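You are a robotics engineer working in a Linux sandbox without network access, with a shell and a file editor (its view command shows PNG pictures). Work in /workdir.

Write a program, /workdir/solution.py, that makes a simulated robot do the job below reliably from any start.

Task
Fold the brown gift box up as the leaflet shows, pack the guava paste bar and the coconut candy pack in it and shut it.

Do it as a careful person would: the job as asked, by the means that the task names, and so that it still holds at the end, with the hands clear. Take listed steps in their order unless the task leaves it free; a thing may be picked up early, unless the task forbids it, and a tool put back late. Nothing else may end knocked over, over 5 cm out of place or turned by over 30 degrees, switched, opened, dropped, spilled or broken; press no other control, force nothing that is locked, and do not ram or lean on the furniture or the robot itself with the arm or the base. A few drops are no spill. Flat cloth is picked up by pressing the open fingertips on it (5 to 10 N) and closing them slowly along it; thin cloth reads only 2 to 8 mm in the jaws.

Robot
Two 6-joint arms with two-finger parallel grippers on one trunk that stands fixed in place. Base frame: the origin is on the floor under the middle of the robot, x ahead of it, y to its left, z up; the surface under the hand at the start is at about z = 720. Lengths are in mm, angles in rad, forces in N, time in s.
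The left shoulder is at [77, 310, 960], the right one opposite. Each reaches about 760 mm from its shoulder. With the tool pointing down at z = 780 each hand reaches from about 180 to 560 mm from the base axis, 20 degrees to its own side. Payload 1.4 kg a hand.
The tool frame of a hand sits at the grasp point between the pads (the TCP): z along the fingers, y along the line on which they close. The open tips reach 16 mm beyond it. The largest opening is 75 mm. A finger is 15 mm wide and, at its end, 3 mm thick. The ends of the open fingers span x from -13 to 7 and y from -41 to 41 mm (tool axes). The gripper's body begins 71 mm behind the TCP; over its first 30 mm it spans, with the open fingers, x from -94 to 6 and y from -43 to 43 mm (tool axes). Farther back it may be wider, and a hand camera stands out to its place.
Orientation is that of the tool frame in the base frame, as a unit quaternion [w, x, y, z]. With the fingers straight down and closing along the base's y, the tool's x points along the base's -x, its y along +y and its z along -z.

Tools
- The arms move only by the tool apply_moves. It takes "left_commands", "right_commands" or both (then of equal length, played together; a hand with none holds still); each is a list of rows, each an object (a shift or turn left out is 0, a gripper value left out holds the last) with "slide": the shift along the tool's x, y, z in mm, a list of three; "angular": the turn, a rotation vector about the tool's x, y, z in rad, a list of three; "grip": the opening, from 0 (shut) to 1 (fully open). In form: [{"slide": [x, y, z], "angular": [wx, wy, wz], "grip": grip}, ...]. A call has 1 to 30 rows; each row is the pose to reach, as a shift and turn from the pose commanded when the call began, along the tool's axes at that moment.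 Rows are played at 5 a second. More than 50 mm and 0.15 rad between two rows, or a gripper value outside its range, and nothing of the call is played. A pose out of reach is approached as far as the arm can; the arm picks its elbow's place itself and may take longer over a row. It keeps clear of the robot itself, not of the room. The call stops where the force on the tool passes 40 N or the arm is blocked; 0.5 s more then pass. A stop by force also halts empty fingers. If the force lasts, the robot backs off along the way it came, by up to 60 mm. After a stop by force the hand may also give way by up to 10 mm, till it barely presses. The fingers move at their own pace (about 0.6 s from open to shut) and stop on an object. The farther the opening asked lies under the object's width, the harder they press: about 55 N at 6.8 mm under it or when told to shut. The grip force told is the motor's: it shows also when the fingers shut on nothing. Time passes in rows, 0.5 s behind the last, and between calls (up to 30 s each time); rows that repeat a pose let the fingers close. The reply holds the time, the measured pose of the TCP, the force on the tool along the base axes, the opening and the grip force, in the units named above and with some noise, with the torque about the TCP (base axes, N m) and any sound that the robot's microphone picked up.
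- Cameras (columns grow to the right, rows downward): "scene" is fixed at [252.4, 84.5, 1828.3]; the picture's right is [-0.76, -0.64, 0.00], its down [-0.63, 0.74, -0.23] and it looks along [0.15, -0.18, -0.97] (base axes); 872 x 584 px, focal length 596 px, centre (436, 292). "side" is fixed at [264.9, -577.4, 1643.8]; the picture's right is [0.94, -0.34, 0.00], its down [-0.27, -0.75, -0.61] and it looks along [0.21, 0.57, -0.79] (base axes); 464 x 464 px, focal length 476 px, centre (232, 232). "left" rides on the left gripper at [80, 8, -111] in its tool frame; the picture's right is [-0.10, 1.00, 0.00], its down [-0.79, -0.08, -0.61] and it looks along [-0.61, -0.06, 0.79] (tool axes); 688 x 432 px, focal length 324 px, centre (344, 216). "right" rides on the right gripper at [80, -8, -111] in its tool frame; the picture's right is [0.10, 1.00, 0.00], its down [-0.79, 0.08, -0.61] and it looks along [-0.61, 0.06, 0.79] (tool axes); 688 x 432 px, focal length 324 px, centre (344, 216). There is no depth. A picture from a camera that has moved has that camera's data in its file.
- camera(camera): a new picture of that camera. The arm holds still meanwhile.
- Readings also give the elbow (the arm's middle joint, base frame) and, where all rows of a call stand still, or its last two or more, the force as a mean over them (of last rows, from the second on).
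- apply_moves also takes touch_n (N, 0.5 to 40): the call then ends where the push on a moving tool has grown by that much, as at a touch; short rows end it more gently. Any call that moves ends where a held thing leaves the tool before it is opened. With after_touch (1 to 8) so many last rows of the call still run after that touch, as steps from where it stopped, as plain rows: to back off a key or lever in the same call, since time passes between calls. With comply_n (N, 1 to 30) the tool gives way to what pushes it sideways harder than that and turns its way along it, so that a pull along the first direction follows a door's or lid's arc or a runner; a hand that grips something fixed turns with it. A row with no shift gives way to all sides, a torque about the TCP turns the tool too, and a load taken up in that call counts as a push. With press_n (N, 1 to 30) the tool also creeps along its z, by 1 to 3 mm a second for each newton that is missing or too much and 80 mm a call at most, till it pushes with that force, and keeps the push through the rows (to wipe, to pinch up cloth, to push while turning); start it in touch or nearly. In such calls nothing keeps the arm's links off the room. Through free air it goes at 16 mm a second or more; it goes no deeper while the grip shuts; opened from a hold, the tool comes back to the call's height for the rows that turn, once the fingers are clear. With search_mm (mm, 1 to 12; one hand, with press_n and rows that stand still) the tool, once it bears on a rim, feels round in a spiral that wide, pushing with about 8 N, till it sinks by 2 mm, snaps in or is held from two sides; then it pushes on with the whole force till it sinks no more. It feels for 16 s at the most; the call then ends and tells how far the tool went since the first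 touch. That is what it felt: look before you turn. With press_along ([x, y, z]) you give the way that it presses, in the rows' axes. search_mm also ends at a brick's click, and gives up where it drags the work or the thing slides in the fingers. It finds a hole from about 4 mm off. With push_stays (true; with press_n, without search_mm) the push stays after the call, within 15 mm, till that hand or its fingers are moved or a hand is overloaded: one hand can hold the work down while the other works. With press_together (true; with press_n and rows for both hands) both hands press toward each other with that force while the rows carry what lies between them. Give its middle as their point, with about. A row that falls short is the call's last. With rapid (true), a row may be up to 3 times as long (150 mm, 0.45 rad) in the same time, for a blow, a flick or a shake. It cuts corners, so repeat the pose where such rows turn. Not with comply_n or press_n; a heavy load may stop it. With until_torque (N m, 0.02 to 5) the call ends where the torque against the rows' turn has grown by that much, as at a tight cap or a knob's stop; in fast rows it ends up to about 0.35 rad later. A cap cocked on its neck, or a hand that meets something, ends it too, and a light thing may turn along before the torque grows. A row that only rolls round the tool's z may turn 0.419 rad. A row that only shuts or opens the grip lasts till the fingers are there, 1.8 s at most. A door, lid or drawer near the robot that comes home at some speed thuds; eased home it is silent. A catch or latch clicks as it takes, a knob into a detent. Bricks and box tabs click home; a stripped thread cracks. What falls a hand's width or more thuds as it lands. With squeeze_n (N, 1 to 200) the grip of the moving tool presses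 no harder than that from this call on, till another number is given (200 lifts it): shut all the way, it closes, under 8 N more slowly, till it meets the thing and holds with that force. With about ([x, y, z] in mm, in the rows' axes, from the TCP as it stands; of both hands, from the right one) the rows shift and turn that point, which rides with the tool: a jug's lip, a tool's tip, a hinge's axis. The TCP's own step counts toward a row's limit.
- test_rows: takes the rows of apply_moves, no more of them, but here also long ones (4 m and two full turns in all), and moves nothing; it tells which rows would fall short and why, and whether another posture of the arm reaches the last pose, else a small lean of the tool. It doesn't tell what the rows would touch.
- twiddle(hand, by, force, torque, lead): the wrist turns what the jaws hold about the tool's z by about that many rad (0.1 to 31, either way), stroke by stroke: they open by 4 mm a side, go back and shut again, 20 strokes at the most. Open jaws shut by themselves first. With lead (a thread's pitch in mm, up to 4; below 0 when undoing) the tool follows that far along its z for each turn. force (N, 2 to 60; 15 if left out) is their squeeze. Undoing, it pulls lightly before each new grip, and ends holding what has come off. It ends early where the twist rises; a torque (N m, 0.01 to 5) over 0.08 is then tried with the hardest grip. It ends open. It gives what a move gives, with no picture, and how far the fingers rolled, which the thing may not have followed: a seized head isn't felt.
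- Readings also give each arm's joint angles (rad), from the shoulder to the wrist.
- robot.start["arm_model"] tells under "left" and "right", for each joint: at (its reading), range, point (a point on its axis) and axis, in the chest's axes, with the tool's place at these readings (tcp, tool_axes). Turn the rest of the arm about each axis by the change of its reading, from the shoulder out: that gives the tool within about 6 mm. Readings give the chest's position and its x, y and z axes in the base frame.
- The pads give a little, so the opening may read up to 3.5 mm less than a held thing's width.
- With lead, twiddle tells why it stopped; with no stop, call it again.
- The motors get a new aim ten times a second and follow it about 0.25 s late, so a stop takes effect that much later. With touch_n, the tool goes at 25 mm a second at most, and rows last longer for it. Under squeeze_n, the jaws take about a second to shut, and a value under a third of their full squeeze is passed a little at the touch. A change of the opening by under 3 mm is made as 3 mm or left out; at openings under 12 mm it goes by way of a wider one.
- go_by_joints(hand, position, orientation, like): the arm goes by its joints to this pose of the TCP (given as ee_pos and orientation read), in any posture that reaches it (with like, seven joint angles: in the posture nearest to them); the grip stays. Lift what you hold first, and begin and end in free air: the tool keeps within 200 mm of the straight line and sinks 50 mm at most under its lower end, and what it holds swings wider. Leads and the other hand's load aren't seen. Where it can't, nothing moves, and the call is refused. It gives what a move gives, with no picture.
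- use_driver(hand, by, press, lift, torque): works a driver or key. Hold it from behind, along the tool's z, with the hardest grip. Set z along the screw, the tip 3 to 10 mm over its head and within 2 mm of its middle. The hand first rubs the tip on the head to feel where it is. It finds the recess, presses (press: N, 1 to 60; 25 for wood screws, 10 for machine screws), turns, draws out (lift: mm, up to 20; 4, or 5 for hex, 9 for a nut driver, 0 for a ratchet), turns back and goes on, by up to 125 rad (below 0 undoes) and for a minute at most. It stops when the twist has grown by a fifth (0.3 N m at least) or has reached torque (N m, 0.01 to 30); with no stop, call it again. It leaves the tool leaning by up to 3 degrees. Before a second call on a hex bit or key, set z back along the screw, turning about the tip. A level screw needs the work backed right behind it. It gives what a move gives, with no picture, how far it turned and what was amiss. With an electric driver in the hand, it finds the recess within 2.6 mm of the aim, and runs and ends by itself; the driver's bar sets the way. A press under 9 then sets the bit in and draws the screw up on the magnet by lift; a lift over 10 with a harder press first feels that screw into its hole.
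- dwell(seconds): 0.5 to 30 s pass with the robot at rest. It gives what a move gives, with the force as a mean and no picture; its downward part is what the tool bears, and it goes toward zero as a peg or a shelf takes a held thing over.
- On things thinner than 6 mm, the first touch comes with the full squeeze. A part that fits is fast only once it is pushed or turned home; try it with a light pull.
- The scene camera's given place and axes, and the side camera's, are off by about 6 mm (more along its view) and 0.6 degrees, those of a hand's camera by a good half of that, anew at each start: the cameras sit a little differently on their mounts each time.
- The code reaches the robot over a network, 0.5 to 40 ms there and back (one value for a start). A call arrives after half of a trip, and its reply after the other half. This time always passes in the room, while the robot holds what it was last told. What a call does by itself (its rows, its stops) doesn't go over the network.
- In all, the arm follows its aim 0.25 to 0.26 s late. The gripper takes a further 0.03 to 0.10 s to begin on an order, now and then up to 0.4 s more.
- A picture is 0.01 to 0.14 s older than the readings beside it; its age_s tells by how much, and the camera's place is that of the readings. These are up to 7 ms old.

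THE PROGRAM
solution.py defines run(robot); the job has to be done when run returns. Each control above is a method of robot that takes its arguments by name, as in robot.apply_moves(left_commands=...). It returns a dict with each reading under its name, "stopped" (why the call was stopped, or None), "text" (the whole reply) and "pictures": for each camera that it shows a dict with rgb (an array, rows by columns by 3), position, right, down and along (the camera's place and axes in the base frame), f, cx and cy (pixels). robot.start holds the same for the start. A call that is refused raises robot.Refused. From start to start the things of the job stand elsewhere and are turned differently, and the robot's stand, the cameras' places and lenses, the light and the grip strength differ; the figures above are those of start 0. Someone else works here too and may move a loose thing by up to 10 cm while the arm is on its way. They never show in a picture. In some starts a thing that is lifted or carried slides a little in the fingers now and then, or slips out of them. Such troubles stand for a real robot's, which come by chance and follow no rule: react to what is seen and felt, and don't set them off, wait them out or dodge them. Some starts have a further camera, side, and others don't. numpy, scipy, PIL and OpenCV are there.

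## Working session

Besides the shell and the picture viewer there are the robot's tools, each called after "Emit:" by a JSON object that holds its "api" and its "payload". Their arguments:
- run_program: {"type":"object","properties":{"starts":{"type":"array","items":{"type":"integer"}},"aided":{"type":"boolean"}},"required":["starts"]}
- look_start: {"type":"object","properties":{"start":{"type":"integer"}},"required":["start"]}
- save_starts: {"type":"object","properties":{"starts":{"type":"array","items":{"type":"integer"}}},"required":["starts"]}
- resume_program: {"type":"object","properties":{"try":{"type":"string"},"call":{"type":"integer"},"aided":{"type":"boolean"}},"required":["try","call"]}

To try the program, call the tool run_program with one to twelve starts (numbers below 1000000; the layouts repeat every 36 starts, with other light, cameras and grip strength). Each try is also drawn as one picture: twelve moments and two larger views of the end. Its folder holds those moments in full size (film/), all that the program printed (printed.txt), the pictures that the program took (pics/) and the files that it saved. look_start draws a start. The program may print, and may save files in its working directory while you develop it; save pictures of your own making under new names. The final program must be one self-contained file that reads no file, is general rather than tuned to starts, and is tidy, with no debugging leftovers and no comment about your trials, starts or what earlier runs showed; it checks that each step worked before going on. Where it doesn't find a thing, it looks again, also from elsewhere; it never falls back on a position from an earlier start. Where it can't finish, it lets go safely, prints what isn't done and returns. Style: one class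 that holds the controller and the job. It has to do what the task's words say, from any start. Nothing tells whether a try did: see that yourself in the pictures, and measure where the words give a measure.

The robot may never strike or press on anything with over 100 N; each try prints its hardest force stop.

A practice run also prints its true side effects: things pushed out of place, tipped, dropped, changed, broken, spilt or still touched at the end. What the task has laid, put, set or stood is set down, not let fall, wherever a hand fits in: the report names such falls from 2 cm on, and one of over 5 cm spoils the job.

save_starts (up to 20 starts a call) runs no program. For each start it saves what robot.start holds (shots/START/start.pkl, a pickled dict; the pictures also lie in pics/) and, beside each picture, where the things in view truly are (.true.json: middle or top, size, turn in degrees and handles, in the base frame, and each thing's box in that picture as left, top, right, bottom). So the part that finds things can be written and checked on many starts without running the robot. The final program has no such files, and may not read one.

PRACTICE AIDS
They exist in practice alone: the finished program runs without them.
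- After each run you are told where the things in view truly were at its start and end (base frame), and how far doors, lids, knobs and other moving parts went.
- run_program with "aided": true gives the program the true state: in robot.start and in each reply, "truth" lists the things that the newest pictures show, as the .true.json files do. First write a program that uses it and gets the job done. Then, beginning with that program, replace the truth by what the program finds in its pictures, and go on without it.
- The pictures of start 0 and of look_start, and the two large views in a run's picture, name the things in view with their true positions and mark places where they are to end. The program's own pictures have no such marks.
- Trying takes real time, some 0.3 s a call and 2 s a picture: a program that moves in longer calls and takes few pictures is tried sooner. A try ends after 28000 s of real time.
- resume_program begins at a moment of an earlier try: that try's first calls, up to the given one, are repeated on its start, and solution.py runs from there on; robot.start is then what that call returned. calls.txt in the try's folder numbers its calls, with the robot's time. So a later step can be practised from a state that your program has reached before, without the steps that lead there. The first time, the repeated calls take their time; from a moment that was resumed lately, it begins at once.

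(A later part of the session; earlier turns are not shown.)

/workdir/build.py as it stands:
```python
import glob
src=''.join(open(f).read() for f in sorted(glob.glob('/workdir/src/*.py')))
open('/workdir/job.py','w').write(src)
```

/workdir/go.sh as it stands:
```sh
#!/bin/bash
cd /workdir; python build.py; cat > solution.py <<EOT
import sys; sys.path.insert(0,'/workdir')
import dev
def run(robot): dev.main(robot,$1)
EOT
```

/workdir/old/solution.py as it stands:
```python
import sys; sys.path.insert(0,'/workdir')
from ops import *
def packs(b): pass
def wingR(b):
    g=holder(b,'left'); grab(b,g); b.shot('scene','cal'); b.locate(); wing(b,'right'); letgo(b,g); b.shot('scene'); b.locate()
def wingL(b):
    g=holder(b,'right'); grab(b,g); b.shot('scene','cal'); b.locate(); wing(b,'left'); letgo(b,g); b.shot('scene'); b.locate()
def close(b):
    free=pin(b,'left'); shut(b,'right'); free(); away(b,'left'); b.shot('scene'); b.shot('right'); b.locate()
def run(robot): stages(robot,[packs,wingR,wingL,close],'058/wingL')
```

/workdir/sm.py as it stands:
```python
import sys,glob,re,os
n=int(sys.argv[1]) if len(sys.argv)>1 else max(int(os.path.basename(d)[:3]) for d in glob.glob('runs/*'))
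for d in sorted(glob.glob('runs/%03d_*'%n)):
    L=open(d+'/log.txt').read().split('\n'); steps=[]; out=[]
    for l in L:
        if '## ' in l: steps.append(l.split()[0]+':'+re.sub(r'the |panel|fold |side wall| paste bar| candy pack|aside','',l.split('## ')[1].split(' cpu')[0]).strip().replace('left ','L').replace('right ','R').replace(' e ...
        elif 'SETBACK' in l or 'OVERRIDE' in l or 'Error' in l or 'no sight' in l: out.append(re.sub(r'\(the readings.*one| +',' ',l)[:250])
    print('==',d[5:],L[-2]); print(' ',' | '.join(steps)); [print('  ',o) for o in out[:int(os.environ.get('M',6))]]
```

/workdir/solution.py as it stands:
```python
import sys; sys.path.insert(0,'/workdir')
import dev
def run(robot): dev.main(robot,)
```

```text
truly, at the start (base frame, mm): brown gift box middle [491.0, -11.0, 721.0], turned 86.0 degrees; guava paste bar middle [557.0, 351.0, 730.0], turned 137.0 degrees; brown gift box inside top [487.0, -11.0, 723.0], turned 86.0 degrees; coconut candy pack middle [457.0, -265.0, 729.0], turned -21.0 degrees; brown gift box right lid wing middle [335.0, 101.0, 721.0], turned to 0.0 degrees (shut 90.0, open 0.0); brown gift box right back ear middle [418.0, 102.0, 721.0], turned to 0.0 degrees (shut 90.0, open 0.0); brown gift box left lid wing middle [319.0, -98.0, 721.0], turned to 0.0 degrees (shut 90.0, open 0.0); brown gift box lid middle [327.0, 2.0, 721.0], turned to -0.0 degrees (shut 90.0, open 0.0); brown gift box tuck flap middle [249.0, 8.0, 721.0], turned to -0.0 degrees (shut 90.0, open 0.0); brown gift box left back ear middle [401.0, -112.0, 721.0], turned to 0.0 degrees (shut 90.0, open 0.0); brown gift box back wall middle [408.0, -5.0, 721.0], turned to -0.0 degrees (shut 90.0, open 0.0); brown gift box right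 outer wall middle [500.0, 108.0, 721.0], turned to -0.0 degrees (shut 90.0, open 0.0); brown gift box right wall top middle [503.0, 143.0, 721.0], turned to -0.0 degrees (shut 90.0, open 0.0); brown gift box right inner wall middle [505.0, 177.0, 721.0], turned to -0.0 degrees (shut 90.0, open 0.0); brown gift box left wall top middle [479.0, -166.0, 721.0], turned to -0.0 degrees (shut 90.0, open 0.0); brown gift box left outer wall middle [481.0, -131.0, 721.0], turned to -0.0 degrees (shut 90.0, open 0.0)
truly, at the end (base frame, mm): brown gift box middle [419.0, 2.0, 721.0], turned -89.0 degrees; guava paste bar middle [422.0, 2.0, 733.0], turned 91.0 degrees; brown gift box inside top [423.0, 2.0, 723.0], turned -89.0 degrees; coconut candy pack middle [424.0, 1.0, 752.0], turned 91.0 degrees; brown gift box right wall top middle [420.0, -83.0, 784.0], turned to 94.6 degrees (shut 90.0, open 0.0); brown gift box left wall top middle [418.0, 87.0, 784.0], turned to 94.1 degrees (shut 90.0, open 0.0); brown gift box right outer wall middle [420.0, -86.0, 753.0], turned to 89.6 degrees (shut 90.0, open 0.0); brown gift box left outer wall middle [418.0, 91.0, 753.0], turned to 89.6 degrees (shut 90.0, open 0.0); brown gift box right front ear middle [391.0, -83.0, 752.0], turned to 89.4 degrees (shut 90.0, open 0.0); brown gift box left front ear middle [389.0, 87.0, 752.0], turned to 89.4 degrees (shut 90.0, open 0.0); brown gift box right inner wall middle [420.0, -79.0, 753.0], turned to 84.8 degrees (shut 90.0, open 0.0); brown gift box left inner wall middle [418.0, 83.0, 753.0], turned to 85.2 degrees (shut 90.0, open 0.0); brown gift box right lid wing middle [421.0, -72.0, 759.0], turned to 97.3 degrees (shut 90.0, open 0.0); brown gift box right back ear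 middle [448.0, -83.0, 751.0], turned to 89.5 degrees (shut 90.0, open 0.0); brown gift box left lid wing middle [419.0, 76.0, 759.0], turned to 97.8 degrees (shut 90.0, open 0.0); brown gift box left back ear middle [446.0, 88.0, 751.0], turned to 89.5 degrees (shut 90.0, open 0.0)
truly, parts that move: brown gift box right lid wing turns from 90 (shut) to 0 (open) degrees: 0 at the start, -1.6 to 168.7 on the way, 97.3 at the end; brown gift box right back ear turns from 90 (shut) to 0 (open) degrees: 0 at the start, -72.6 to 147.2 on the way, 89.5 at the end; brown gift box left lid wing turns from 90 (shut) to 0 (open) degrees: 0 at the start, 0 to 168.1 on the way, 97.8 at the end; brown gift box lid turns from 90 (shut) to 0 (open) degrees: -0 at the start, -51.9 to 91.5 on the way, 91.4 at the end; brown gift box tuck flap turns from 90 (shut) to 0 (open) degrees: -0 at the start, -0 to 115.6 on the way, 88.1 at the end; brown gift box left back ear turns from 90 (shut) to 0 (open) degrees: 0 at the start, -72.6 to 148.5 on the way, 89.5 at the end; brown gift box back wall turns from 90 (shut) to 0 (open) degrees: -0 at the start, -0.1 to 159.5 on the way, 91.2 at the end; brown gift box right outer wall turns from 90 (shut) to 0 (open) degrees: -0 at the start, -0 to 90.4 on the way, 89.6 at the end
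The box is folded, packed and shut.

start 51: the program ran to its end; ended at 705 s after 444 calls; force stops 0; side effects: none; picture: runs/083_start51/film.png
truly, at the start (base frame, mm): brown gift box middle [361.0, -76.0, 721.0], turned -96.0 degrees; guava paste bar middle [310.0, 324.0, 730.0], turned -55.0 degrees; brown gift box inside top [365.0, -77.0, 723.0], turned -96.0 degrees; coconut candy pack middle [317.0, -425.0, 729.0], turned -29.0 degrees; brown gift box left front ear middle [292.0, 40.0, 721.0], turned to -0.0 degrees (shut 90.0, open 0.0); brown gift box left outer wall middle [374.0, 43.0, 721.0], turned to -0.0 degrees (shut 90.0, open 0.0); brown gift box left wall top middle [378.0, 78.0, 721.0], turned to -0.0 degrees (shut 90.0, open 0.0); brown gift box front wall middle [279.0, -67.0, 721.0], turned to 0.0 degrees (shut 90.0, open 0.0); brown gift box left inner wall middle [382.0, 111.0, 721.0], turned to -0.0 degrees (shut 90.0, open 0.0); brown gift box right wall top middle [343.0, -230.0, 721.0], turned to -0.0 degrees (shut 90.0, open 0.0); brown gift box right inner wall middle [340.0, -264.0, 721.0], turned to -0.0 degrees (shut 90.0, open 0.0); brown gift box right outer wall middle [347.0, -195.0, 721.0], turned to -0.0 degrees (shut 90.0, open 0.0); brown gift box left back ear middle [454.0, 22.0, 721.0], turned to 0.0 degrees (shut 90.0, open 0.0); brown gift box right front ear middle [268.0, -174.0, 721.0], turned to -0.0 degrees (shut 90.0, open 0.0); brown gift box right back ear middle [430.0, -192.0, 721.0], turned to 0.0 degrees (shut 90.0, open 0.0); brown gift box back wall middle [443.0, -85.0, 721.0], turned to -0.0 degrees (shut 90.0, open 0.0)
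truly, at the end (base frame, mm): brown gift box middle [422.0, 4.0, 721.0], turned -90.0 degrees; guava paste bar middle [310.0, 324.0, 730.0], turned -55.0 degrees; brown gift box inside top [426.0, 4.0, 723.0], turned -90.0 degrees; coconut candy pack middle [362.0, -485.0, 729.0], turned 3.0 degrees; brown gift box left lid wing middle [493.0, 104.0, 831.0], turned to -0.4 degrees (shut 90.0, open 0.0); brown gift box right lid wing middle [491.0, -97.0, 831.0], turned to -1.0 degrees (shut 90.0, open 0.0); brown gift box left wall top middle [423.0, 89.0, 784.0], turned to 94.7 degrees (shut 90.0, open 0.0); brown gift box right wall top middle [421.0, -81.0, 784.0], turned to 94.7 degrees (shut 90.0, open 0.0); brown gift box left outer wall middle [423.0, 93.0, 753.0], turned to 89.6 degrees (shut 90.0, open 0.0); brown gift box left front ear middle [394.0, 89.0, 752.0], turned to 89.5 degrees (shut 90.0, open 0.0); brown gift box right outer wall middle [421.0, -84.0, 753.0], turned to 89.6 degrees (shut 90.0, open 0.0); brown gift box right front ear middle [393.0, -81.0, 752.0], turned to 89.5 degrees (shut 90.0, open 0.0); brown gift box left inner wall middle [423.0, 85.0, 753.0], turned to 84.6 degrees (shut 90.0, open 0.0); brown gift box right inner wall middle [421.0, -77.0, 753.0], turned to 84.7 degrees (shut 90.0, open 0.0); brown gift box left back ear middle [452.0, 89.0, 752.0], turned to 89.4 degrees (shut 90.0, open 0.0); brown gift box right back ear middle [450.0, -81.0, 752.0], turned to 89.4 degrees (shut 90.0, open 0.0)
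truly, parts that move: brown gift box left front ear turns from 90 (shut) to 0 (open) degrees: -0 at the start, -0 to 157.8 on the way, 89.5 at the end; brown gift box left outer wall turns from 90 (shut) to 0 (open) degrees: -0 at the start, -0 to 90.4 on the way, 89.6 at the end; brown gift box left wall top turns from 90 (shut) to 0 (open) degrees: -0 at the start, -0 to 99.3 on the way, 94.7 at the end; brown gift box front wall turns from 90 (shut) to 0 (open) degrees: 0 at the start, 0 to 90.8 on the way, 90 at the end; brown gift box left inner wall turns from 90 (shut) to 0 (open) degrees: -0 at the start, -0 to 109.4 on the way, 84.6 at the end; brown gift box right wall top turns from 90 (shut) to 0 (open) degrees: -0 at the start, -0 to 99.3 on the way, 94.7 at the end; brown gift box right inner wall turns from 90 (shut) to 0 (open) degrees: -0 at the start, -0 to 109.7 on the way, 84.7 at the end; brown gift box right outer wall turns from 90 (shut) to 0 (open) degrees: -0 at the start, -0 to 90.4 on the way, 89.6 at the end
Trying again to fold the tuck panel: a pose is out of reach.
Not done: could not fold the tuck panel.

start 52: the program ran to its end; ended at 905 s after 594 calls; force stops 0; side effects: none; picture: runs/083_start52/film.png
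truly, at the start (base frame, mm): brown gift box middle [438.0, -108.0, 721.0], turned 117.0 degrees; guava paste bar middle [298.0, 153.0, 730.0], turned -145.0 degrees; brown gift box inside top [435.0, -110.0, 723.0], turned 117.0 degrees; coconut candy pack middle [382.0, -383.0, 729.0], turned -144.0 degrees; brown gift box right inner wall middle [353.0, 61.0, 721.0], turned to -0.0 degrees (shut 90.0, open 0.0); brown gift box right back ear middle [317.0, -48.0, 721.0], turned to 0.0 degrees (shut 90.0, open 0.0); brown gift box right wall top middle [369.0, 30.0, 721.0], turned to -0.0 degrees (shut 90.0, open 0.0); brown gift box left lid wing middle [336.0, -271.0, 721.0], turned to 0.0 degrees (shut 90.0, open 0.0); brown gift box right outer wall middle [384.0, -1.0, 721.0], turned to -0.0 degrees (shut 90.0, open 0.0); brown gift box right lid wing middle [246.0, -92.0, 721.0], turned to 0.0 degrees (shut 90.0, open 0.0); brown gift box left back ear middle [414.0, -241.0, 721.0], turned to 0.0 degrees (shut 90.0, open 0.0); brown gift box left inner wall middle [523.0, -277.0, 721.0], turned to -0.0 degrees (shut 90.0, open 0.0); brown gift box left wall top middle [508.0, -246.0, 721.0], turned to -0.0 degrees (shut 90.0, open 0.0); brown gift box left outer wall middle [492.0, -215.0, 721.0], turned to -0.0 degrees (shut 90.0, open 0.0); brown gift box right front ear middle [463.0, 25.0, 721.0], turned to -0.0 degrees (shut 90.0, open 0.0); brown gift box back wall middle [364.0, -145.0, 721.0], turned to -0.0 degrees (shut 90.0, open 0.0)
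truly, at the end (base frame, mm): brown gift box middle [430.0, 6.0, 721.0], turned -89.0 degrees; guava paste bar middle [436.0, 3.0, 733.0], turned -89.0 degrees; brown gift box inside top [434.0, 6.0, 723.0], turned -89.0 degrees; coconut candy pack middle [436.0, 6.0, 752.0], turned -88.0 degrees; brown gift box left wall top middle [429.0, 91.0, 784.0], turned to 94.8 degrees (shut 90.0, open 0.0); brown gift box right wall top middle [432.0, -79.0, 784.0], turned to 94.5 degrees (shut 90.0, open 0.0); brown gift box left outer wall middle [429.0, 94.0, 753.0], turned to 89.6 degrees (shut 90.0, open 0.0); brown gift box left front ear middle [399.0, 90.0, 752.0], turned to 89.4 degrees (shut 90.0, open 0.0); brown gift box right front ear middle [403.0, -80.0, 752.0], turned to 89.4 degrees (shut 90.0, open 0.0); brown gift box right outer wall middle [432.0, -83.0, 753.0], turned to 89.6 degrees (shut 90.0, open 0.0); brown gift box left inner wall middle [429.0, 87.0, 753.0], turned to 84.5 degrees (shut 90.0, open 0.0); brown gift box right inner wall middle [432.0, -76.0, 753.0], turned to 84.8 degrees (shut 90.0, open 0.0); brown gift box left lid wing middle [430.0, 80.0, 759.0], turned to 97.0 degrees (shut 90.0, open 0.0); brown gift box right lid wing middle [434.0, -70.0, 759.0], turned to 93.2 degrees (shut 90.0, open 0.0); brown gift box left back ear middle [457.0, 92.0, 751.0], turned to 89.5 degrees (shut 90.0, open 0.0); brown gift box right back ear middle [460.0, -79.0, 751.0], turned to 89.5 degrees (shut 90.0, open 0.0)
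truly, parts that move: brown gift box right inner wall turns from 90 (shut) to 0 (open) degrees: -0 at the start, -0 to 108.9 on the way, 84.8 at the end; brown gift box right back ear turns from 90 (shut) to 0 (open) degrees: 0 at the start, -71.7 to 148.4 on the way, 89.5 at the end; brown gift box right wall top turns from 90 (shut) to 0 (open) degrees: -0 at the start, -0 to 99.3 on the way, 94.5 at the end; brown gift box left lid wing turns from 90 (shut) to 0 (open) degrees: 0 at the start, -1.7 to 168.6 on the way, 97 at the end; brown gift box right outer wall turns from 90 (shut) to 0 (open) degrees: -0 at the start, -0 to 90.4 on the way, 89.6 at the end; brown gift box right lid wing turns from 90 (shut) to 0 (open) degrees: 0 at the start, 0 to 163.1 on the way, 93.2 at the end; brown gift box left back ear turns from 90 (shut) to 0 (open) degrees: 0 at the start, -71.7 to 143.3 on the way, 89.5 at the end; brown gift box left inner wall turns from 90 (shut) to 0 (open) degrees: -0 at the start, -0 to 110.3 on the way, 84.5 at the end
The box is folded, packed and shut.

start 57: the program ran to its end; ended at 848 s after 568 calls; force stops 0; side effects: none; picture: runs/083_start57/film.png
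truly, at the start (base frame, mm): brown gift box middle [387.0, 41.0, 721.0], turned -41.0 degrees; guava paste bar middle [318.0, 367.0, 730.0], turned -14.0 degrees; brown gift box inside top [389.0, 44.0, 723.0], turned -41.0 degrees; coconut candy pack middle [508.0, -234.0, 729.0], turned 44.0 degrees; brown gift box front wall middle [332.0, -21.0, 721.0], turned to 0.0 degrees (shut 90.0, open 0.0); brown gift box right front ear middle [413.0, -91.0, 721.0], turned to -0.0 degrees (shut 90.0, open 0.0); brown gift box right outer wall middle [477.0, -38.0, 721.0], turned to -0.0 degrees (shut 90.0, open 0.0); brown gift box left front ear middle [252.0, 51.0, 721.0], turned to -0.0 degrees (shut 90.0, open 0.0); brown gift box left back ear middle [360.0, 173.0, 721.0], turned to 0.0 degrees (shut 90.0, open 0.0); brown gift box right wall top middle [503.0, -61.0, 721.0], turned to -0.0 degrees (shut 90.0, open 0.0); brown gift box left inner wall middle [245.0, 166.0, 721.0], turned to -0.0 degrees (shut 90.0, open 0.0); brown gift box left wall top middle [270.0, 144.0, 721.0], turned to -0.0 degrees (shut 90.0, open 0.0); brown gift box left lid wing middle [420.0, 231.0, 721.0], turned to 0.0 degrees (shut 90.0, open 0.0); brown gift box left outer wall middle [297.0, 121.0, 721.0], turned to -0.0 degrees (shut 90.0, open 0.0); brown gift box right inner wall middle [528.0, -84.0, 721.0], turned to -0.0 degrees (shut 90.0, open 0.0); brown gift box back wall middle [442.0, 104.0, 721.0], turned to -0.0 degrees (shut 90.0, open 0.0)
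truly, at the end (base frame, mm): brown gift box middle [421.0, 3.0, 721.0], turned -89.0 degrees; guava paste bar middle [424.0, 1.0, 733.0], turned -89.0 degrees; brown gift box inside top [425.0, 3.0, 723.0], turned -89.0 degrees; coconut candy pack middle [427.0, 2.0, 752.0], turned 92.0 degrees; brown gift box right wall top middle [423.0, -82.0, 784.0], turned to 94.6 degrees (shut 90.0, open 0.0); brown gift box left wall top middle [419.0, 88.0, 784.0], turned to 94.5 degrees (shut 90.0, open 0.0); brown gift box right outer wall middle [423.0, -86.0, 753.0], turned to 89.6 degrees (shut 90.0, open 0.0); brown gift box left outer wall middle [419.0, 91.0, 753.0], turned to 89.6 degrees (shut 90.0, open 0.0); brown gift box right front ear middle [394.0, -83.0, 752.0], turned to 89.4 degrees (shut 90.0, open 0.0); brown gift box left front ear middle [389.0, 87.0, 752.0], turned to 89.4 degrees (shut 90.0, open 0.0); brown gift box right inner wall middle [423.0, -78.0, 753.0], turned to 84.7 degrees (shut 90.0, open 0.0); brown gift box left inner wall middle [419.0, 84.0, 753.0], turned to 84.8 degrees (shut 90.0, open 0.0); brown gift box right lid wing middle [424.0, -72.0, 759.0], turned to 94.5 degrees (shut 90.0, open 0.0); brown gift box left lid wing middle [420.0, 79.0, 759.0], turned to 93.4 degrees (shut 90.0, open 0.0); brown gift box right back ear middle [451.0, -82.0, 751.0], turned to 89.5 degrees (shut 90.0, open 0.0); brown gift box left back ear middle [447.0, 89.0, 751.0], turned to 89.5 degrees (shut 90.0, open 0.0)
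truly, parts that move: brown gift box front wall turns from 90 (shut) to 0 (open) degrees: 0 at the start, 0 to 91.2 on the way, 89.2 at the end; brown gift box right front ear turns from 90 (shut) to 0 (open) degrees: -0 at the start, -0 to 154.8 on the way, 89.4 at the end; brown gift box right outer wall turns from 90 (shut) to 0 (open) degrees: -0 at the start, -0 to 90.4 on the way, 89.6 at the end; brown gift box left front ear turns from 90 (shut) to 0 (open) degrees: -0 at the start, -0 to 151 on the way, 89.4 at the end; brown gift box left back ear turns from 90 (shut) to 0 (open) degrees: 0 at the start, -73.8 to 144 on the way, 89.5 at the end; brown gift box right wall top turns from 90 (shut) to 0 (open) degrees: -0 at the start, -0 to 99.5 on the way, 94.6 at the end; brown gift box left inner wall turns from 90 (shut) to 0 (open) degrees: -0 at the start, -0 to 109.3 on the way, 84.8 at the end; brown gift box left wall top turns from 90 (shut) to 0 (open) degrees: -0 at the start, -0 to 98.1 on the way, 94.5 at the end
The box is folded, packed and shut.
```

```bash
cd /workdir; M=3 python sm.py 83 | cut -c1-420; cat > lg.sh <<'EOF'
#!/bin/bash
# lg.sh RUN from to
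awk -v a=$2 -v b=${3:-9999} '$1+0>=a && $1+0<=b' /workdir/runs/$1/log.txt | sed 's/ box\[[^]]*\] t[0-9]*//; s/  */ /g; s/stopped in row.*left the tool.*/freed/; s/\[ /[/g; s/^ *\([0-9]*\) [0-9]* /\1 /; s/ cpu [0-9]*//' | grep -v " ck " | cut -c1-${W:-200}
EOF
chmod +x lg.sh
```

```text
== 083_start37 605  909 END cpu 55
  0:find blank | 36:move guava | 53:move coconut | 70:turn blank | 80:turn blank | 90:calibrate arms | 136:front | 150:front | 164:front | 178:tuck | 192:back | 220:RbackE | 269:RfrontE | 288:lock right | 341:LbackE | 377:LfrontE | 396:lock left | 435:tuck | 448:pack guava | 476:pack coconut | 499:Rwing | 531:Rwing | 553:Rwing | 575:Rwing
    9 12 no sighting left
== 083_start39 444  664 END cpu 51
  0:find blank | 36:move guava | 53:move coconut | 70:turn blank | 80:turn blank | 90:calibrate arms | 136:front | 150:tuck | 164:back | 192:RbackE | 241:RfrontE | 260:lock right | 309:LbackE | 345:LfrontE | 364:lock left | 399:tuck | 412:pack guava | 432:find guava | 435:find guava | 438:find guava
   428 661 SETBACK the guava paste bar is not in the fingers in ['pack', 'carry_pack', 'check_hold']
   432 664 SETBACK a pose is out of reach in ['find_pack', 'travel', 'route']
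   435 664 SETBACK a pose is out of reach in ['find_pack', 'travel', 'route']
== 083_start41 459  723 END cpu 52
  0:find blank | 36:move guava | 53:move coconut | 70:turn blank | 80:turn blank | 90:calibrate arms | 136:front | 150:tuck | 164:back | 192:LfrontE | 239:lock left | 287:RbackE | 323:RfrontE | 342:lock right | 379:lock right | 416:lock right
== 083_start44 596  926 END cpu 47
  0:find blank | 36:move coconut | 53:turn blank | 63:turn blank | 73:calibrate arms | 119:front | 133:front | 147:front | 147:turn blank | 171:tuck | 185:back | 213:RbackE | 262:RfrontE | 281:lock right | 330:LbackE | 366:LfrontE | 385:lock left | 422:tuck | 435:pack guava | 463:pack coconut | 486:Rwing | 518:Lwing | 558:shut lid
== 083_start45 581  877 END cpu 46
  0:find blank | 36:move guava | 55:move coconut | 72:turn blank | 82:turn blank | 92:turn blank | 102:calibrate arms | 148:front | 162:tuck | 176:back | 204:LbackE | 253:LfrontE | 272:lock left | 319:RbackE | 358:RfrontE | 377:lock right | 410:tuck | 423:pack guava | 451:pack coconut | 474:Rwing | 506:Lwing | 543:shut lid
== 083_start47 590  879 END cpu 54
  0:find blank | 36:move guava | 53:move coconut | 70:turn blank | 80:turn blank | 90:turn blank | 100:calibrate arms | 146:front | 160:tuck | 174:back | 202:RbackE | 251:RfrontE | 270:lock right | 324:LbackE | 360:LfrontE | 379:lock left | 413:tuck | 426:pack guava | 454:pack coconut | 484:Rwing | 516:Rwing | 538:Rwing | 560:Rwing
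== 083_start48 588  880 END cpu 67
  0:find blank | 36:move guava | 55:turn blank | 65:turn blank | 75:calibrate arms | 121:front | 135:tuck | 149:back | 177:LbackE | 226:LfrontE | 245:lock left | 294:RbackE | 330:RfrontE | 349:lock right | 390:tuck | 403:pack guava | 431:pack coconut | 454:Rwing | 486:Rwing | 508:Lwing | 548:shut lid | 566:shut lid | 569:shut lid | 582:shut lid
   562 851 SETBACK the box has been moved in ['shut_lid', 'tuck_in', 'look_again']
   566 855 SETBACK a pose is out of reach in ['shut_lid', 'tuck_in', 'travel', 'route']
   578 876 SETBACK the box has been moved in ['shut_lid', 'tuck_in', 'look_again']
== 083_start49 603  910 END cpu 48
  0:find blank | 36:move coconut | 53:turn blank | 63:turn blank | 73:turn blank | 83:calibrate arms | 129:front | 143:tuck | 157:back | 185:RbackE | 234:RfrontE | 253:lock right | 303:LbackE | 342:LfrontE | 361:lock left | 401:tuck | 414:pack guava | 443:pack coconut | 473:Rwing | 505:Lwing | 542:Lwing | 565:shut lid
== 083_start50 622  934 END cpu 52
  0:find blank | 36:move guava | 53:move coconut | 70:turn blank | 80:turn blank | 90:turn blank | 100:calibrate arms | 146:front | 160:front | 174:tuck | 188:back | 216:LbackE | 265:LfrontE | 284:lock left | 333:RbackE | 369:RfrontE | 388:lock right | 421:tuck | 434:pack guava | 469:pack coconut | 492:Rwing | 524:Rwing | 546:Lwing | 583:shut lid
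== 083_start51 444  705 END cpu 45
  0:find blank | 36:move coconut | 53:turn blank | 63:turn blank | 73:calibrate arms | 119:front | 133:front | 147:tuck | 161:back | 188:RbackE | 236:RfrontE | 255:lock right | 308:LbackE | 343:LfrontE | 362:lock left | 401:tuck | 414:tuck | 424:tuck | 434:tuck
   434 694 SETBACK a pose is out of reach in ['fold_tuck', 'travel', 'route']
== 083_start52 594  904 END cpu 51
  0:find blank | 36:move guava | 53:move coconut | 70:turn blank | 80:turn blank | 90:calibrate arms | 136:front | 150:tuck | 164:back | 192:RbackE | 241:RfrontE | 260:lock right | 308:LbackE | 344:LfrontE | 363:lock left | 398:tuck | 411:pack guava | 439:pack coconut | 462:Rwing | 494:Rwing | 516:Lwing | 556:shut lid
   100 148 no sighting left
== 083_start57 568  848 END cpu 48
  0:find blank | 36:move guava | 53:move coconut | 77:turn blank | 87:calibrate arms | 133:front | 147:tuck | 161:back | 189:LbackE | 238:LfrontE | 257:lock left | 304:RbackE | 340:RfrontE | 359:lock right | 394:tuck | 407:pack guava | 435:pack coconut | 458:Rwing | 493:Lwing | 530:shut lid
```

```bash
cd /workdir && ./lg.sh 083_start37 496 605 | sed 's/Lfe=.*Router/../; s/\(Louter\|Router\|Lstrip\|Rstrip\|Linner\|Rinner\|Lfe\|Rfe\|Lbe\|Rbe\)=[-0-9]*\(([-+0-9]*)\)* //g'; echo; ./lg.sh 083_start47 484 560| sed 's/\(Louter\|Router\|Lstrip\|Rstrip\|Linner\|Rinner\|Lfe\|Rfe\|Lbe\|Rbe\)=[-0-9]*\(([-+0-9]*)\)* //g'
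```

```text
499 obs pack [414. -2.7 -90.3] r[-2.2 0.4 1.1] err[5. -6.2 -0.3] Linner=85(+7)
499 ## fold the right wing panel
502 obs hold_box/grip_wall/look_again [414.1 -2.6 -90.5] l[0.2 0.3 1.2] err[4.7 -6.3 -1.3] front=90 back=89 tuck=58 lid=-27 Linner=85(+7)
509 obs fold_wing/hold_box [412.3 -2.6 -89.9] r[-3.1 0.2 0.2] err[4.9 -6.3 -0.7] front=91 back=89 lid=-27 Linner=85(+7)
512 obs fold_wing/look_again [411.6 -2.4 -89.8] r[1.9 -0.4 2.5] err[4.2 -6.1 -0.6] front=91 back=89 lid=-27 Linner=85(+7)
531 obs fold_wing [411.3 -3.8 -90.6] r[-2.5 0.4 0.8] err[5.7 -6.8 -0.5] front=90 back=91 tuck=57(-4) lid=1(+3) Linner=85(+7)
531 ## fold the right wing panel
534 obs fold_wing/look_again [410.6 -3.3 -90.7] r[0.8 1.7 1.5] err[5. -6.3 -0.5] front=90 back=91 Rwing=26 Linner=85(+7)
553 obs fold_wing [411.6 -4.2 -90.5] r[-2.3 0.6 0.7] err[6. -7.2 -0.4] front=90 back=91 tuck=57(-5) lid=1(+3) Linner=85(+7)
553 ## fold the right wing panel
556 obs fold_wing/look_again [410.8 -3.4 -90.6] r[0.9 1.8 1.6] err[5.2 -6.4 -0.4] front=90 back=91 Rwing=26 Linner=85(+7)
575 obs fold_wing [411.7 -3.6 -90.5] r[-2.9 0.5 0.6] err[6.2 -6.6 -0.7] front=90 back=91 tuck=57(-4) lid=1(+3) Linner=85(+7)
575 ## fold the right wing panel
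578 obs fold_wing/look_again [410.9 -3.3 -90.5] r[0.9 1.6 1.4] err[5.5 -6.3 -0.7] front=90 back=91 Rwing=27(+3) Linner=85(+7)
597 obs fold_wing [411.7 -3.5 -90.4] r[-2.9 0.3 0.6] err[6.2 -6.5 -0.6] front=90 back=91 tuck=57(-5) lid=1(+3) Linner=85(+7)
602 obs let_go/release_box [411.3 -2.9 -90.4] l[3.4 -0.1 0.9] err[5.8 -5.9 -0.4] Rwing=28 Linner=85(+7)
605 obs let_go/recover/back_off [411.1 -3. -90.4] l[3.5 -0.1 0.8] r[-3.3 0.4 2.3] err[5.6 -6. -0.4] Rwing=28 L
605 END

484 obs pack [413.7 -4.5 -89.3] r[-2.3 -0.5 1.3] err[-0.3 0. -0.3] Rfe=89
484 ## fold the right wing panel
487 obs hold_box/grip_wall/look_again [413.8 -4.4 -89.4] l[0.8 0.5 1.9] err[-0.6 -0.1 -0.2] tuck=59 lid=-28 back=89 front=90
494 obs fold_wing/hold_box [412.8 -4.5 -89.3] r[-1.5 -0.9 1. ] err[-0.7 0. -0.1] lid=-28 back=89 front=
497 obs fold_wing/look_again [412.4 -4.4 -89.2] r[2.5 -0.2 1.4] err[-1. -0. -0.] lid=-28 back=89 front=90
516 obs fold_wing [411.7 -5. -89.6] r[-1.5 -0.6 1.5] err[-0.7 -0.6 -0.3] tuck=58(-4) lid=1(+3) back=91 front=90
516 ## fold the right wing panel
519 obs fold_wing/look_again [411.1 -4.7 -89.7] r[1.6 1.4 0.3] err[-1.3 -0.4 -0.4] tuck=58 back=91 Rwing=26 front=90
538 obs fold_wing [412.1 -4.9 -89.4] r[-1.6 -0.8 1.3] err[-0.3 -0.6 -0.2] tuck=58(-5) back=91 front=90
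538 ## fold the right wing panel
541 obs fold_wing/look_again [411.1 -4.7 -89.6] r[1.3 1.2 0.5] err[-1.2 -0.3 -0.3] tuck=58 back=91 Rwing=28 front=90
560 obs fold_wing [412.1 -5. -89.4] r[-1.9 -1.1 1.4] err[-0.3 -0.6 -0.1] tuck=58(-5) back=90 front=90
560 ## fold the right wing panel
```

```bash
cd /workdir && cat src/c_vision.py
```

```text
    # ---- Vision. A thing is a dict with its shape, its pose on the table and its creases' angles.

    def frames(self, thing):
        """The pose of each panel, as a map from the flat blank's coordinates."""
        shape, poses = thing['shape'], {}
        for name, (parent, point, (x, y), _) in shape['panels'].items():
            if parent is None:
                poses[name] = thing['pose'] @ frame(np.eye(3), (0, 0, shape['half']))
            else:
                rotation = turn(np.radians(thing['angles'][name]) * np.array([y, -x, 0]))
                poses[name] = poses[parent] @ frame(rotation, (*point, 0), (*point, 0))
        return np.array(list(poses.values()))

    @staticmethod
    def inside(shape, local):
        """How far points (panel, point, xy) lie outside their panels' outlines."""
        planes = shape['planes']
        return (local[..., :2] @ planes[:, :, :2].transpose(0, 2, 1) + planes[:, None, :, 2]).max(-1)

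    def distance(self, thing, points):
        poses = self.frames(thing)
        local = (points - poses[:, None, :3, 3]) @ poses[:, :3, :3]
        beside = np.maximum(self.inside(thing['shape'], local), 0)
        return np.hypot(beside, np.maximum(np.abs(local[..., 2]) - thing['shape']['half'], 0)).min(0)

    def view(self, camera):
        """Takes a picture and prepares it for fitting."""
        return self.prepare(camera, self.take(self.robot.camera(camera=camera))['pictures'][camera])

    def prepare(self, camera, picture):
        rgb = cv2.GaussianBlur(picture['rgb'].astype(np.float32), (0, 0), 0.9)
        log = np.log(rgb + 8)
        warm, green = log[..., 0] - log[..., 2], log[..., 1] - (log[..., 0] + log[..., 2]) / 2
        light = log.mean(-1)
        blue = warm < np.percentile(warm, 20)
        level = np.median(light[blue])

        def ramp(value, low, high):
            return np.clip((value - low) / (high - low), 0, 1)

        plain = ramp(np.abs(green - 0.03), 0.17, 0.09)
        table = ramp(warm, 0.0, -0.13) * plain
        card = ramp(warm, 0.2, 0.4) * plain
        red, teal = ramp(green, -0.07, -0.15), ramp(green, 0.09, 0.15) * ramp(warm, 0.25, 0.1)
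        white = ramp(light - level, 0.2, 0.4) * ramp(np.abs(warm - 0.08), 0.28, 0.18)
        evidence = {'box': card - np.maximum.reduce([table, red, teal, 0.5 * white]), 'table': table}
        for name, own, other in zip(PACKS, (red, teal), (teal, red)):
            evidence[name] = np.maximum(own, 0.6 * white) - np.maximum.reduce([table, other, card])
        scale = cv2.blur(rgb.mean(-1), (7, 7))[..., None] + 15
        given = frame(axes(picture['along'], np.array(picture['down'], float)), picture['position'])
        pose = self.camera_pose(camera, self.pose.get(camera, given))
        balls = np.vstack([self.balls(hand, self.q[hand], self.opening(hand)) for hand in HANDS])
        balls = balls[norm(balls[:, :3] - pose[:3, 3]) > balls[:, 3] + 30]
        view = dict(camera=camera, pose=pose, given=given, f=picture['f'], log=log, evidence=evidence, balls=balls,
                    centre=np.array([picture['cx'], picture['cy']]) - 0.5, clear=np.ones(light.shape, np.uint8),
                    slopes=[np.gradient(rgb, axis=axis) / scale for axis in (1, 0)])
        depths = (balls[:, :3] - pose[:3, 3]) @ pose[:3, 2]
        for pixel, radius, depth in zip(project(view, balls[:, :3]), balls[:, 3], depths):
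            if depth > 20:
                cv2.circle(view['clear'], pixel.astype(int).tolist(), int((1.15 * radius + 1) * view['f'] / depth), 0, -1)
        return view

    def camera_pose(self, camera, pose):
        """The true pose of a camera, from its hand's pose or from the pose that is given for it."""
        if camera in HANDS:
            return pose @ twist(self.error[camera][12:], TIP) @ self.mount[camera]
        return pose @ twist(self.error.get(camera, np.zeros(6)), np.zeros(3))

    @staticmethod
    def hidden(view, points):
        """Whether an arm stands between the camera and each point."""
        eye = view['pose'][:3, 3]
        centres, radii = view['balls'][:, :3] - eye, view['balls'][:, 3]
        along = unit(points - eye) @ centres.T
        miss = (centres ** 2).sum(1) - along ** 2
        return ((miss < (1.15 * radii + 1) ** 2) & (along > 0) & (along < norm(points - eye)[:, None] + radii)).any(1)

    def edges(self, view, thing):
        """The points of the thing's edges that the camera should see, and their normals in the picture."""
        shape, poses, eye = thing['shape'], self.frames(thing), view['pose'][:3, 3]
        owner = shape['owner']
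        rotations = poses[owner, :3, :3]
        points = np.einsum('nij,nj->ni', rotations, shape['points']) + poses[owner, :3, 3]
        outward, face = np.einsum('nij,nj->ni', rotations, shape['normals']), rotations[:, :, 2]
        across = unit(cross(cross(face, outward), points - eye))
        across *= np.sign((across * outward).sum(1))[:, None]
        points += shape['half'] * np.sign((across * face).sum(1))[:, None] * face
        pixels = project(view, points)
        depth = (points - eye) @ view['pose'][:3, 2]
        keep = (depth > 40) & (np.abs(pixels - view['centre']) < view['centre'] - 5).all(1)
        keep[keep] = ~self.hidden(view, points[keep])
        owner, points, across, face, pixels, depth = (v[keep] for v in (owner, points, across, face, pixels, depth))
        origin = ((eye - poses[:, None, :3, 3]) @ poses[:, :3, :3])

        def first_hit(offset):
            rays = points + across * (offset * depth / view['f'] + 0.5)[:, None] - eye
            local = rays @ poses[:, :3, :3]
            reach = -origin[..., 2] / (local[..., 2] + 1e-9)
            hit = (reach > 0) & (self.inside(shape, origin + reach[..., None] * local) <= 0)
            hit[owner, np.arange(len(owner))] = False
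            gap = np.where(hit, (reach - 1) * norm(rays), np.inf)
            return gap.min(0), gap.argmin(0)

        (near, behind), (far, _) = first_hit(2), first_hit(6)
        free = np.isinf(near) & np.isinf(far)
        parallel = np.abs((face * poses[behind, :3, 2]).sum(1)) > 0.85
        inner = np.isfinite(near) & (near > -6) & ~(parallel & (near < 10))
        keep = (free | inner) & (first_hit(-1)[0] > -8)
        normals = unit(across @ view['pose'][:3, :2])
        return dict(owner=owner[keep], points=points[keep], pixels=pixels[keep], normals=normals[keep],
                    free=free[keep])

    @staticmethod
    def contrast(view, name, edges, offsets):
        """How much each edge point, shifted by each offset along its normal, looks like an edge."""
        normal = edges['normals'][:, None]
        spots = edges['pixels'][:, None] + offsets[:, None] * normal
        gx, gy = (sample(slope, spots) for slope in view['slopes'])
        nx, ny = normal[..., :1], normal[..., 1:]
        strength = norm(gx * nx + gy * ny) - 0.7 * norm(gx * ny - gy * nx)
        within, beyond = (sample(view['evidence'][name], spots + s * normal) for s in (-2.5, 2.5))
        fits = np.where(edges['free'][:, None], (within - beyond) / 1.2, np.minimum(within, beyond) + 0.4)
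        return np.maximum(strength, 0) * np.clip(fits, 0, 1)

    def fit(self, views, name, thing, spread, ranges, shift=(0, 0), slack=None):
        """Moves the thing, its creases and the cameras till its edges lie on those in the pictures.

        spread: how far each crease's angle may be off; shift: the same for the thing's place (mm,
        degrees); slack: the same for each view's camera. Returns the thing, and for each view the
        camera's pose, the pictures' weight on that pose and the number of edge points found.
        """
        shape = thing['shape']
        slack = slack or [(1e-3, 1e-3)] * len(views)
        creases = [shape['names'].index(crease) for crease in spread]
        sigma = np.r_[shift[0], shift[0], np.radians([shift[1], *spread.values()]),
                      np.repeat(np.array(slack) * (1, np.pi / 180), 3)] + 1e-6
        first, x = 3 + len(spread), np.zeros(len(sigma))
        pivot = thing['pose'][:3, 3]

        def state():
            angles = {crease: thing['angles'][crease] + d for crease, d in zip(spread, np.degrees(x[3:]))}
            pose = twist(np.r_[x[:2], 0, 0, 0, x[2]], pivot) @ thing['pose']
            cameras = [twist(step, at(view['pose'], FOCUS)) @ view['pose']
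                       for step, view in zip(x[first:].reshape(-1, 6), views)]
            return {**thing, 'pose': pose, 'angles': {**thing['angles'], **angles}}, cameras

        for reach in ranges:
            now, cameras = state()
            poses, rows, misses, weights, counts = self.frames(now), [], [], [], []
            for i, (view, camera) in enumerate(zip(views, cameras)):
                view = {**view, 'pose': camera}
                edges = self.edges(view, now)
                counts.append(0)
                if len(edges['free']) < 5:
                    continue
                offsets = np.arange(-reach - 1.5, reach + 1.6, 0.5)
                strength = self.contrast(view, name, edges, offsets)
                best = (strength * (1 - 0.6 * (offsets / (reach + 2)) ** 2)).argmax(1)
                peak = strength[np.arange(len(best)), best]
                share = np.maximum(strength - 0.6 * peak[:, None], 0) * (np.abs(offsets - offsets[best, None]) < 2.1)
                weight = np.clip((peak - 0.02) / 0.05, 0, 1) * np.where(edges['free'], 1, 0.3 * (reach < 7))
                local = at(inv(camera), edges['points'])
                normal = edges['normals']
                pull = np.c_[normal, -(normal * local[:, :2]).sum(1) / local[:, 2]] @ camera[:3, :3].T
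                pull *= view['f'] / local[:, 2:]
                row = np.zeros((len(pull), len(x)))
                row[:, :2], row[:, 2] = pull[:, :2], cross(edges['points'] - pivot, pull)[:, 2]
                for column, k in enumerate(creases, 3):
                    _, point, (dx, dy), _ = shape['panels'][shape['names'][k]]
                    moment = cross(edges['points'] - at(poses[k], (*point, 0)), pull)
                    row[:, column] = moment @ poses[k, :3, :3] @ (dy, -dx, 0) * shape['moves'][edges['owner'], k]
                centre = at(camera, FOCUS)
                row[:, first + 6 * i:first + 6 * i + 6] = -np.c_[pull, cross(edges['points'] - centre, pull)]
                rows.append(row)
                misses.append(share @ offsets / (share.sum(1) + 1e-9))
                weights.append(weight)
                counts[-1] = int((weight * (np.abs(misses[-1]) < 1.5)).sum())
            if not rows:
                normal_matrix = np.zeros((len(x), len(x)))
                break
            jacobian, miss, weight = np.vstack(rows), np.concatenate(misses), np.concatenate(weights)
            step = np.zeros(len(x))
            for _ in range(6):
                robust = weight / (1 + ((miss - jacobian @ step) / (0.5 + reach / 5)) ** 2) / (2 + reach)
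                normal_matrix = jacobian.T @ (robust[:, None] * jacobian)
                step = np.linalg.solve(normal_matrix + np.diag(sigma ** -2.0),
                                       jacobian.T @ (robust * miss) - x / sigma ** 2)
            x += step
        now, cameras = state()
        blocks = [normal_matrix[k:k + 6, k:k + 6] for k in range(first, len(x), 6)]
        return now, list(zip(cameras, blocks, counts))

    def agreement(self, views, name, thing):
        """How well the thing's silhouette and edges agree with the pictures."""
        outlines = [at(pose, np.c_[outline, np.zeros(len(outline))])
                    for pose, (*_, outline) in zip(self.frames(thing), thing['shape']['panels'].values())]
        total = 0
        for view in views:
            mask = np.zeros_like(view['clear'])
            for outline in outlines:
                cv2.fillPoly(mask, [np.round(4 * project(view, outline)).astype(np.int32)], 1, shift=2)
            pixel = norm(thing['pose'][:3, 3] - view['pose'][:3, 3]) / view['f']
            total += view['evidence'][name][mask & view['clear'] > 0].sum() * pixel ** 2 / 30
            edges = self.edges(view, thing)
            if len(edges['free']):
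                strength = self.contrast(view, name, edges, np.arange(-1.5, 1.6, 0.75)).max(1)
                total += (np.clip((strength - 0.03) / 0.08, 0, 1) - np.where(edges['free'], 0.5, 0.3)).sum()
        return total

    def sweep(self, views, box, creases):
        """Tries each crease over its whole range, and changes it where the pictures clearly speak for that."""
        best = self.agreement(views, 'box', box)
        for _ in range(3):
            before = box
            for crease in creases:
                low, high = CREASE_RANGES[crease.split()[-1]]
                trials = [{**box, 'angles': {**box['angles'], crease: angle}} for angle in np.arange(low, high, 4.0)]
                scores = [self.agreement(views, 'box', trial) for trial in trials]
                if max(scores) > best + 7:
                    box, best = trials[np.argmax(scores)], max(scores)
            if box is before:
                break
        return box

    def plan_view(self, view, name, height=0.0):
        """A layer of evidence as seen on a level plane, on the table's map; 0 where an arm hides it."""
        points = np.dstack([MAP, np.full(MAP.shape[:2], TABLE + height)])
        layer = sample(view['evidence'][name] * view['clear'], project(view, points))
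        layer[(points - view['pose'][:3, 3]) @ view['pose'][:3, 2] < 30] = 0
        return layer

    def search(self, view, name, thing, yaws, allowed=None):
        """Looks for the thing all over the table; returns its best pose and how well that matches."""
        height = 2 * thing['shape']['half']
        layer, eye = self.plan_view(view, name, height), view['pose'][:3, 3]
        if allowed is not None:
            layer = np.where(allowed, layer, np.minimum(layer, 0))
        size = 76 if name == 'box' else 22
        layer = cv2.copyMakeBorder(layer.astype(np.float32), *[size] * 4, cv2.BORDER_CONSTANT, value=0)
        x, y, _ = place_of(thing['pose'])
        best = -1.0, thing['pose']
        for yaw in yaws:
            mask = np.zeros((2 * size + 1,) * 2, np.uint8)
            poses = self.frames({**thing, 'pose': on_table(x, y, yaw)})
            for pose, (*_, outline) in zip(poses, thing['shape']['panels'].values()):
                rays = at(pose, np.c_[outline, np.full(len(outline), thing['shape']['half'])]) - eye
                shadow = (eye + rays * (TABLE + height - eye[2]) / rays[:, 2:])[:, :2] - (x, y)
                cv2.fillPoly(mask, [np.round((shadow[:, ::-1] / CELL + size) * 4).astype(np.int32)], 1, shift=2)
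            rim = cv2.dilate(mask, np.ones((9, 9), np.uint8)) - mask
            template = (mask - 0.6 * rim).astype(np.float32)
            score = cv2.matchTemplate(layer, template / np.abs(template).sum(), cv2.TM_CCORR)
            spot = np.unravel_index(score.argmax(), score.shape)
            if score[spot] > best[0]:
                best = score[spot], on_table(*MAP[spot], yaw)
        return best[1], best[0]

    def survey(self, view):
        """Finds the table's edges and the foot of the leaflet."""
        blue = self.plan_view(view, 'table') > 0.5
        plane = np.dstack([MAP, np.full(blue.shape, TABLE)])
        bright = sample(view['log'].mean(-1), project(view, plane))
        blue &= bright > np.median(bright[blue]) - 0.5
        blue = cv2.morphologyEx(blue.astype(np.uint8), cv2.MORPH_OPEN, np.ones((4, 4), np.uint8)) > 0
        xs, ys = MAP[:, 0, 0], MAP[0, :, 1]
        front = xs[np.argmax(blue[:, np.abs(ys) < 450].mean(1) > 0.15)]
        sideways = ys[blue[(xs > front) & (xs < front + 300)].mean(0) > 0.15]
        points = plane.reshape(-1, 3)
        covered = np.zeros(blue.size, bool)
        for thing in self.things.values():
            near = norm(points - thing['pose'][:3, 3]) < 300
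            covered[near] |= self.distance(thing, points[near]) < 14
        covered = covered.reshape(blue.shape) | (sample(view['clear'], project(view, plane)) == 0)
        rest = ~blue & ~covered & (bright > np.median(bright[blue]) - 0.4) & (MAP[..., 0] > front + 380)
        rest &= (MAP[..., 0] < front + 560) & (np.abs(MAP[..., 1]) < 400)
        rest = cv2.morphologyEx(rest.astype(np.uint8), cv2.MORPH_OPEN, np.ones((5, 5), np.uint8))
        count, labels, stats, _ = cv2.connectedComponentsWithStats(rest)
        leaflet = front + 430, -330, 330
        if count > 1 and stats[1:, 4].max() > 600:
            cells = MAP[labels == 1 + stats[1:, 4].argmax()]
            foot = np.percentile(cells[:, 0], 0.5)
            low = cells[cells[:, 0] < foot + 90, 1]
            leaflet = foot, min(low.min(), low.max() - 440), max(low.max(), low.min() + 440)
        sideways = [*sideways, *(self.table['sides'] if self.table else ())]
        self.table = dict(front=front, sides=(min(sideways), max(sideways)), leaflet=leaflet)
```

```bash
cd /workdir && for s in 44 45 48 49 50 52 57; do echo $s; grep "obs fold_wing \|obs fold_wing/look" runs/083_start$s/log.txt | sed 's/\(Louter\|Router\|Lstrip\|Rstrip\|Linner\|Rinner\|Lfe\|Rfe\|Lbe\|Rbe\|front\|back\|tuck\)=[-0-9]*\(([-+0-9]*)\)* *//g; s/  */ /g; s/obs fold_wing//; s/err\[[^]]*\]//' | cut -c1-110; done; ./go.sh "verbose=('fold_wing',),tries=1"
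```

```text
44
499 788 /look_again [414.1 1.9 -87.8] r[1.5 0.3 1.6]  lid=-27 
518 816  [414. 2.3 -87.7] r[-1.1 0.2 1.4]  lid=-25 
539 845 /look_again [420.6 1.5 -90.3] l[-0.9 -1.4 1.5]  lid=-25 Rwing=99
558 870  [422.9 0. -91.2] l[-0.9 -1.4 1.1]  lid=-24(+3) Rwing=99
45
487 748 /look_again [426.5 0.9 -88.4] r[ 2. -0.3 1.4]  lid=-26
506 773  [426.2 1.5 -88.5] r[0.2 0.8 1.5]  lid=-26
524 797 /look_again [422. 3.6 -89.1] l[-0.8 -0.7 2.2]  Rwing=96 lid=-25
543 822  [422.1 3.5 -89.1] l[ 0.4 -0.7 2. ]  Rwing=96 lid=-25
48
467 719 /look_again [411.4 -3.4 -89.6] r[ 1. -0.3 1.8]  lid=-27
486 744  [410.5 -3.6 -90.7] r[-2.3 0.3 0.1]  lid=4(+3) 
489 749 /look_again [409.5 -3.4 -90.5] r[1. 1.4 1.2]  lid=4 Rwing=4
508 775  [409.9 -3.3 -91. ] r[-2.2 1.1 -0.1]  
529 805 /look_again [419.3 0.4 -90.2] l[-1.3 0.1 1.3]  Rwing=99
548 831  [420.7 0.2 -89.9] l[1.2 0.7 1.1]  Rwing=99
49
486 749 /look_again [427.1 -0.2 -89.7] r[ 2.6 -0.2 1.6]  lid=-27
505 774  [427. -0.2 -89.7] r[ 0.2 -0.8 -0.3]  lid=-25
523 798 /look_again [424.8 1.4 -91. ] l[-0.4 -1.5 0.9]  lid=-25 Rwing=98
542 823  [423.7 1.6 -90.2] l[ 1.6 -1.2 0.4]  lid=2(+4) Rwing=98(-3) 
545 828 /look_again [423.2 1.4 -90.2] l[-1.5 0.4 0.8]  Lwing=26 Rwing=98(-3)
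565 856  [427.3 -1.1 -92.1] l[ 0.9 -0.7 0.2]  lid=1(+3) Rwing=98(-3) 
50
505 772 /look_again [413.8 0.2 -87.8] r[ 2.4 -0.2 1.4]  lid=-27 
524 796  [413.3 -0.1 -88.2] r[-1.2 -0.7 1.3]  lid=4(+3) 
527 802 /look_again [412.9 -0. -88.1] r[0.6 1. 0.8]  Rwing=5 lid=4(+3) 
546 828  [413.2 0.2 -88.2] r[-0.9 0.5 1. ]  
564 852 /look_again [412.3 -0.2 -89. ] l[-1.4 0.5 0.7]  Rwing=97 
583 879  [412.2 -0. -88.6] l[ 1.2 -0.4 -0.2]  Rwing=97 
52
475 738 /look_again [411.6 0.5 -89. ] r[ 3.1 -0.1 1.2]  lid=-27 
494 763  [410.6 0.5 -89.7] r[-0.4 -0.3 1.7]  lid=0(+3) 
497 768 /look_again [410.3 0.7 -89.6] r[2. 1.4 0.7]  Rwing=26 
516 794  [411. 1.2 -89.5] r[-0.5 1.1 1. ]  
537 826 /look_again [421.2 0.5 -89.4] l[-1.7 1.2 0.4]  Rwing=93 
556 851  [422. 0.2 -89.5] l[0.9 0.2 1.5]  Rwing=93 
57
474 716 /look_again [419.4 -0.2 -90.1] r[ 1.3 -1.4 3.3]  lid=-27
493 741  [420.2 -0. -89.7] r[-2. -0.9 1.2]  lid=-26(+3)
511 766 /look_again [419.4 0.7 -90. ] l[-0.9 0.1 1.2]  lid=-26 Rwing=95
530 792  [419.7 0.4 -90.1] l[0.2 0.4 1. ]  lid=-25 Rwing=94
```

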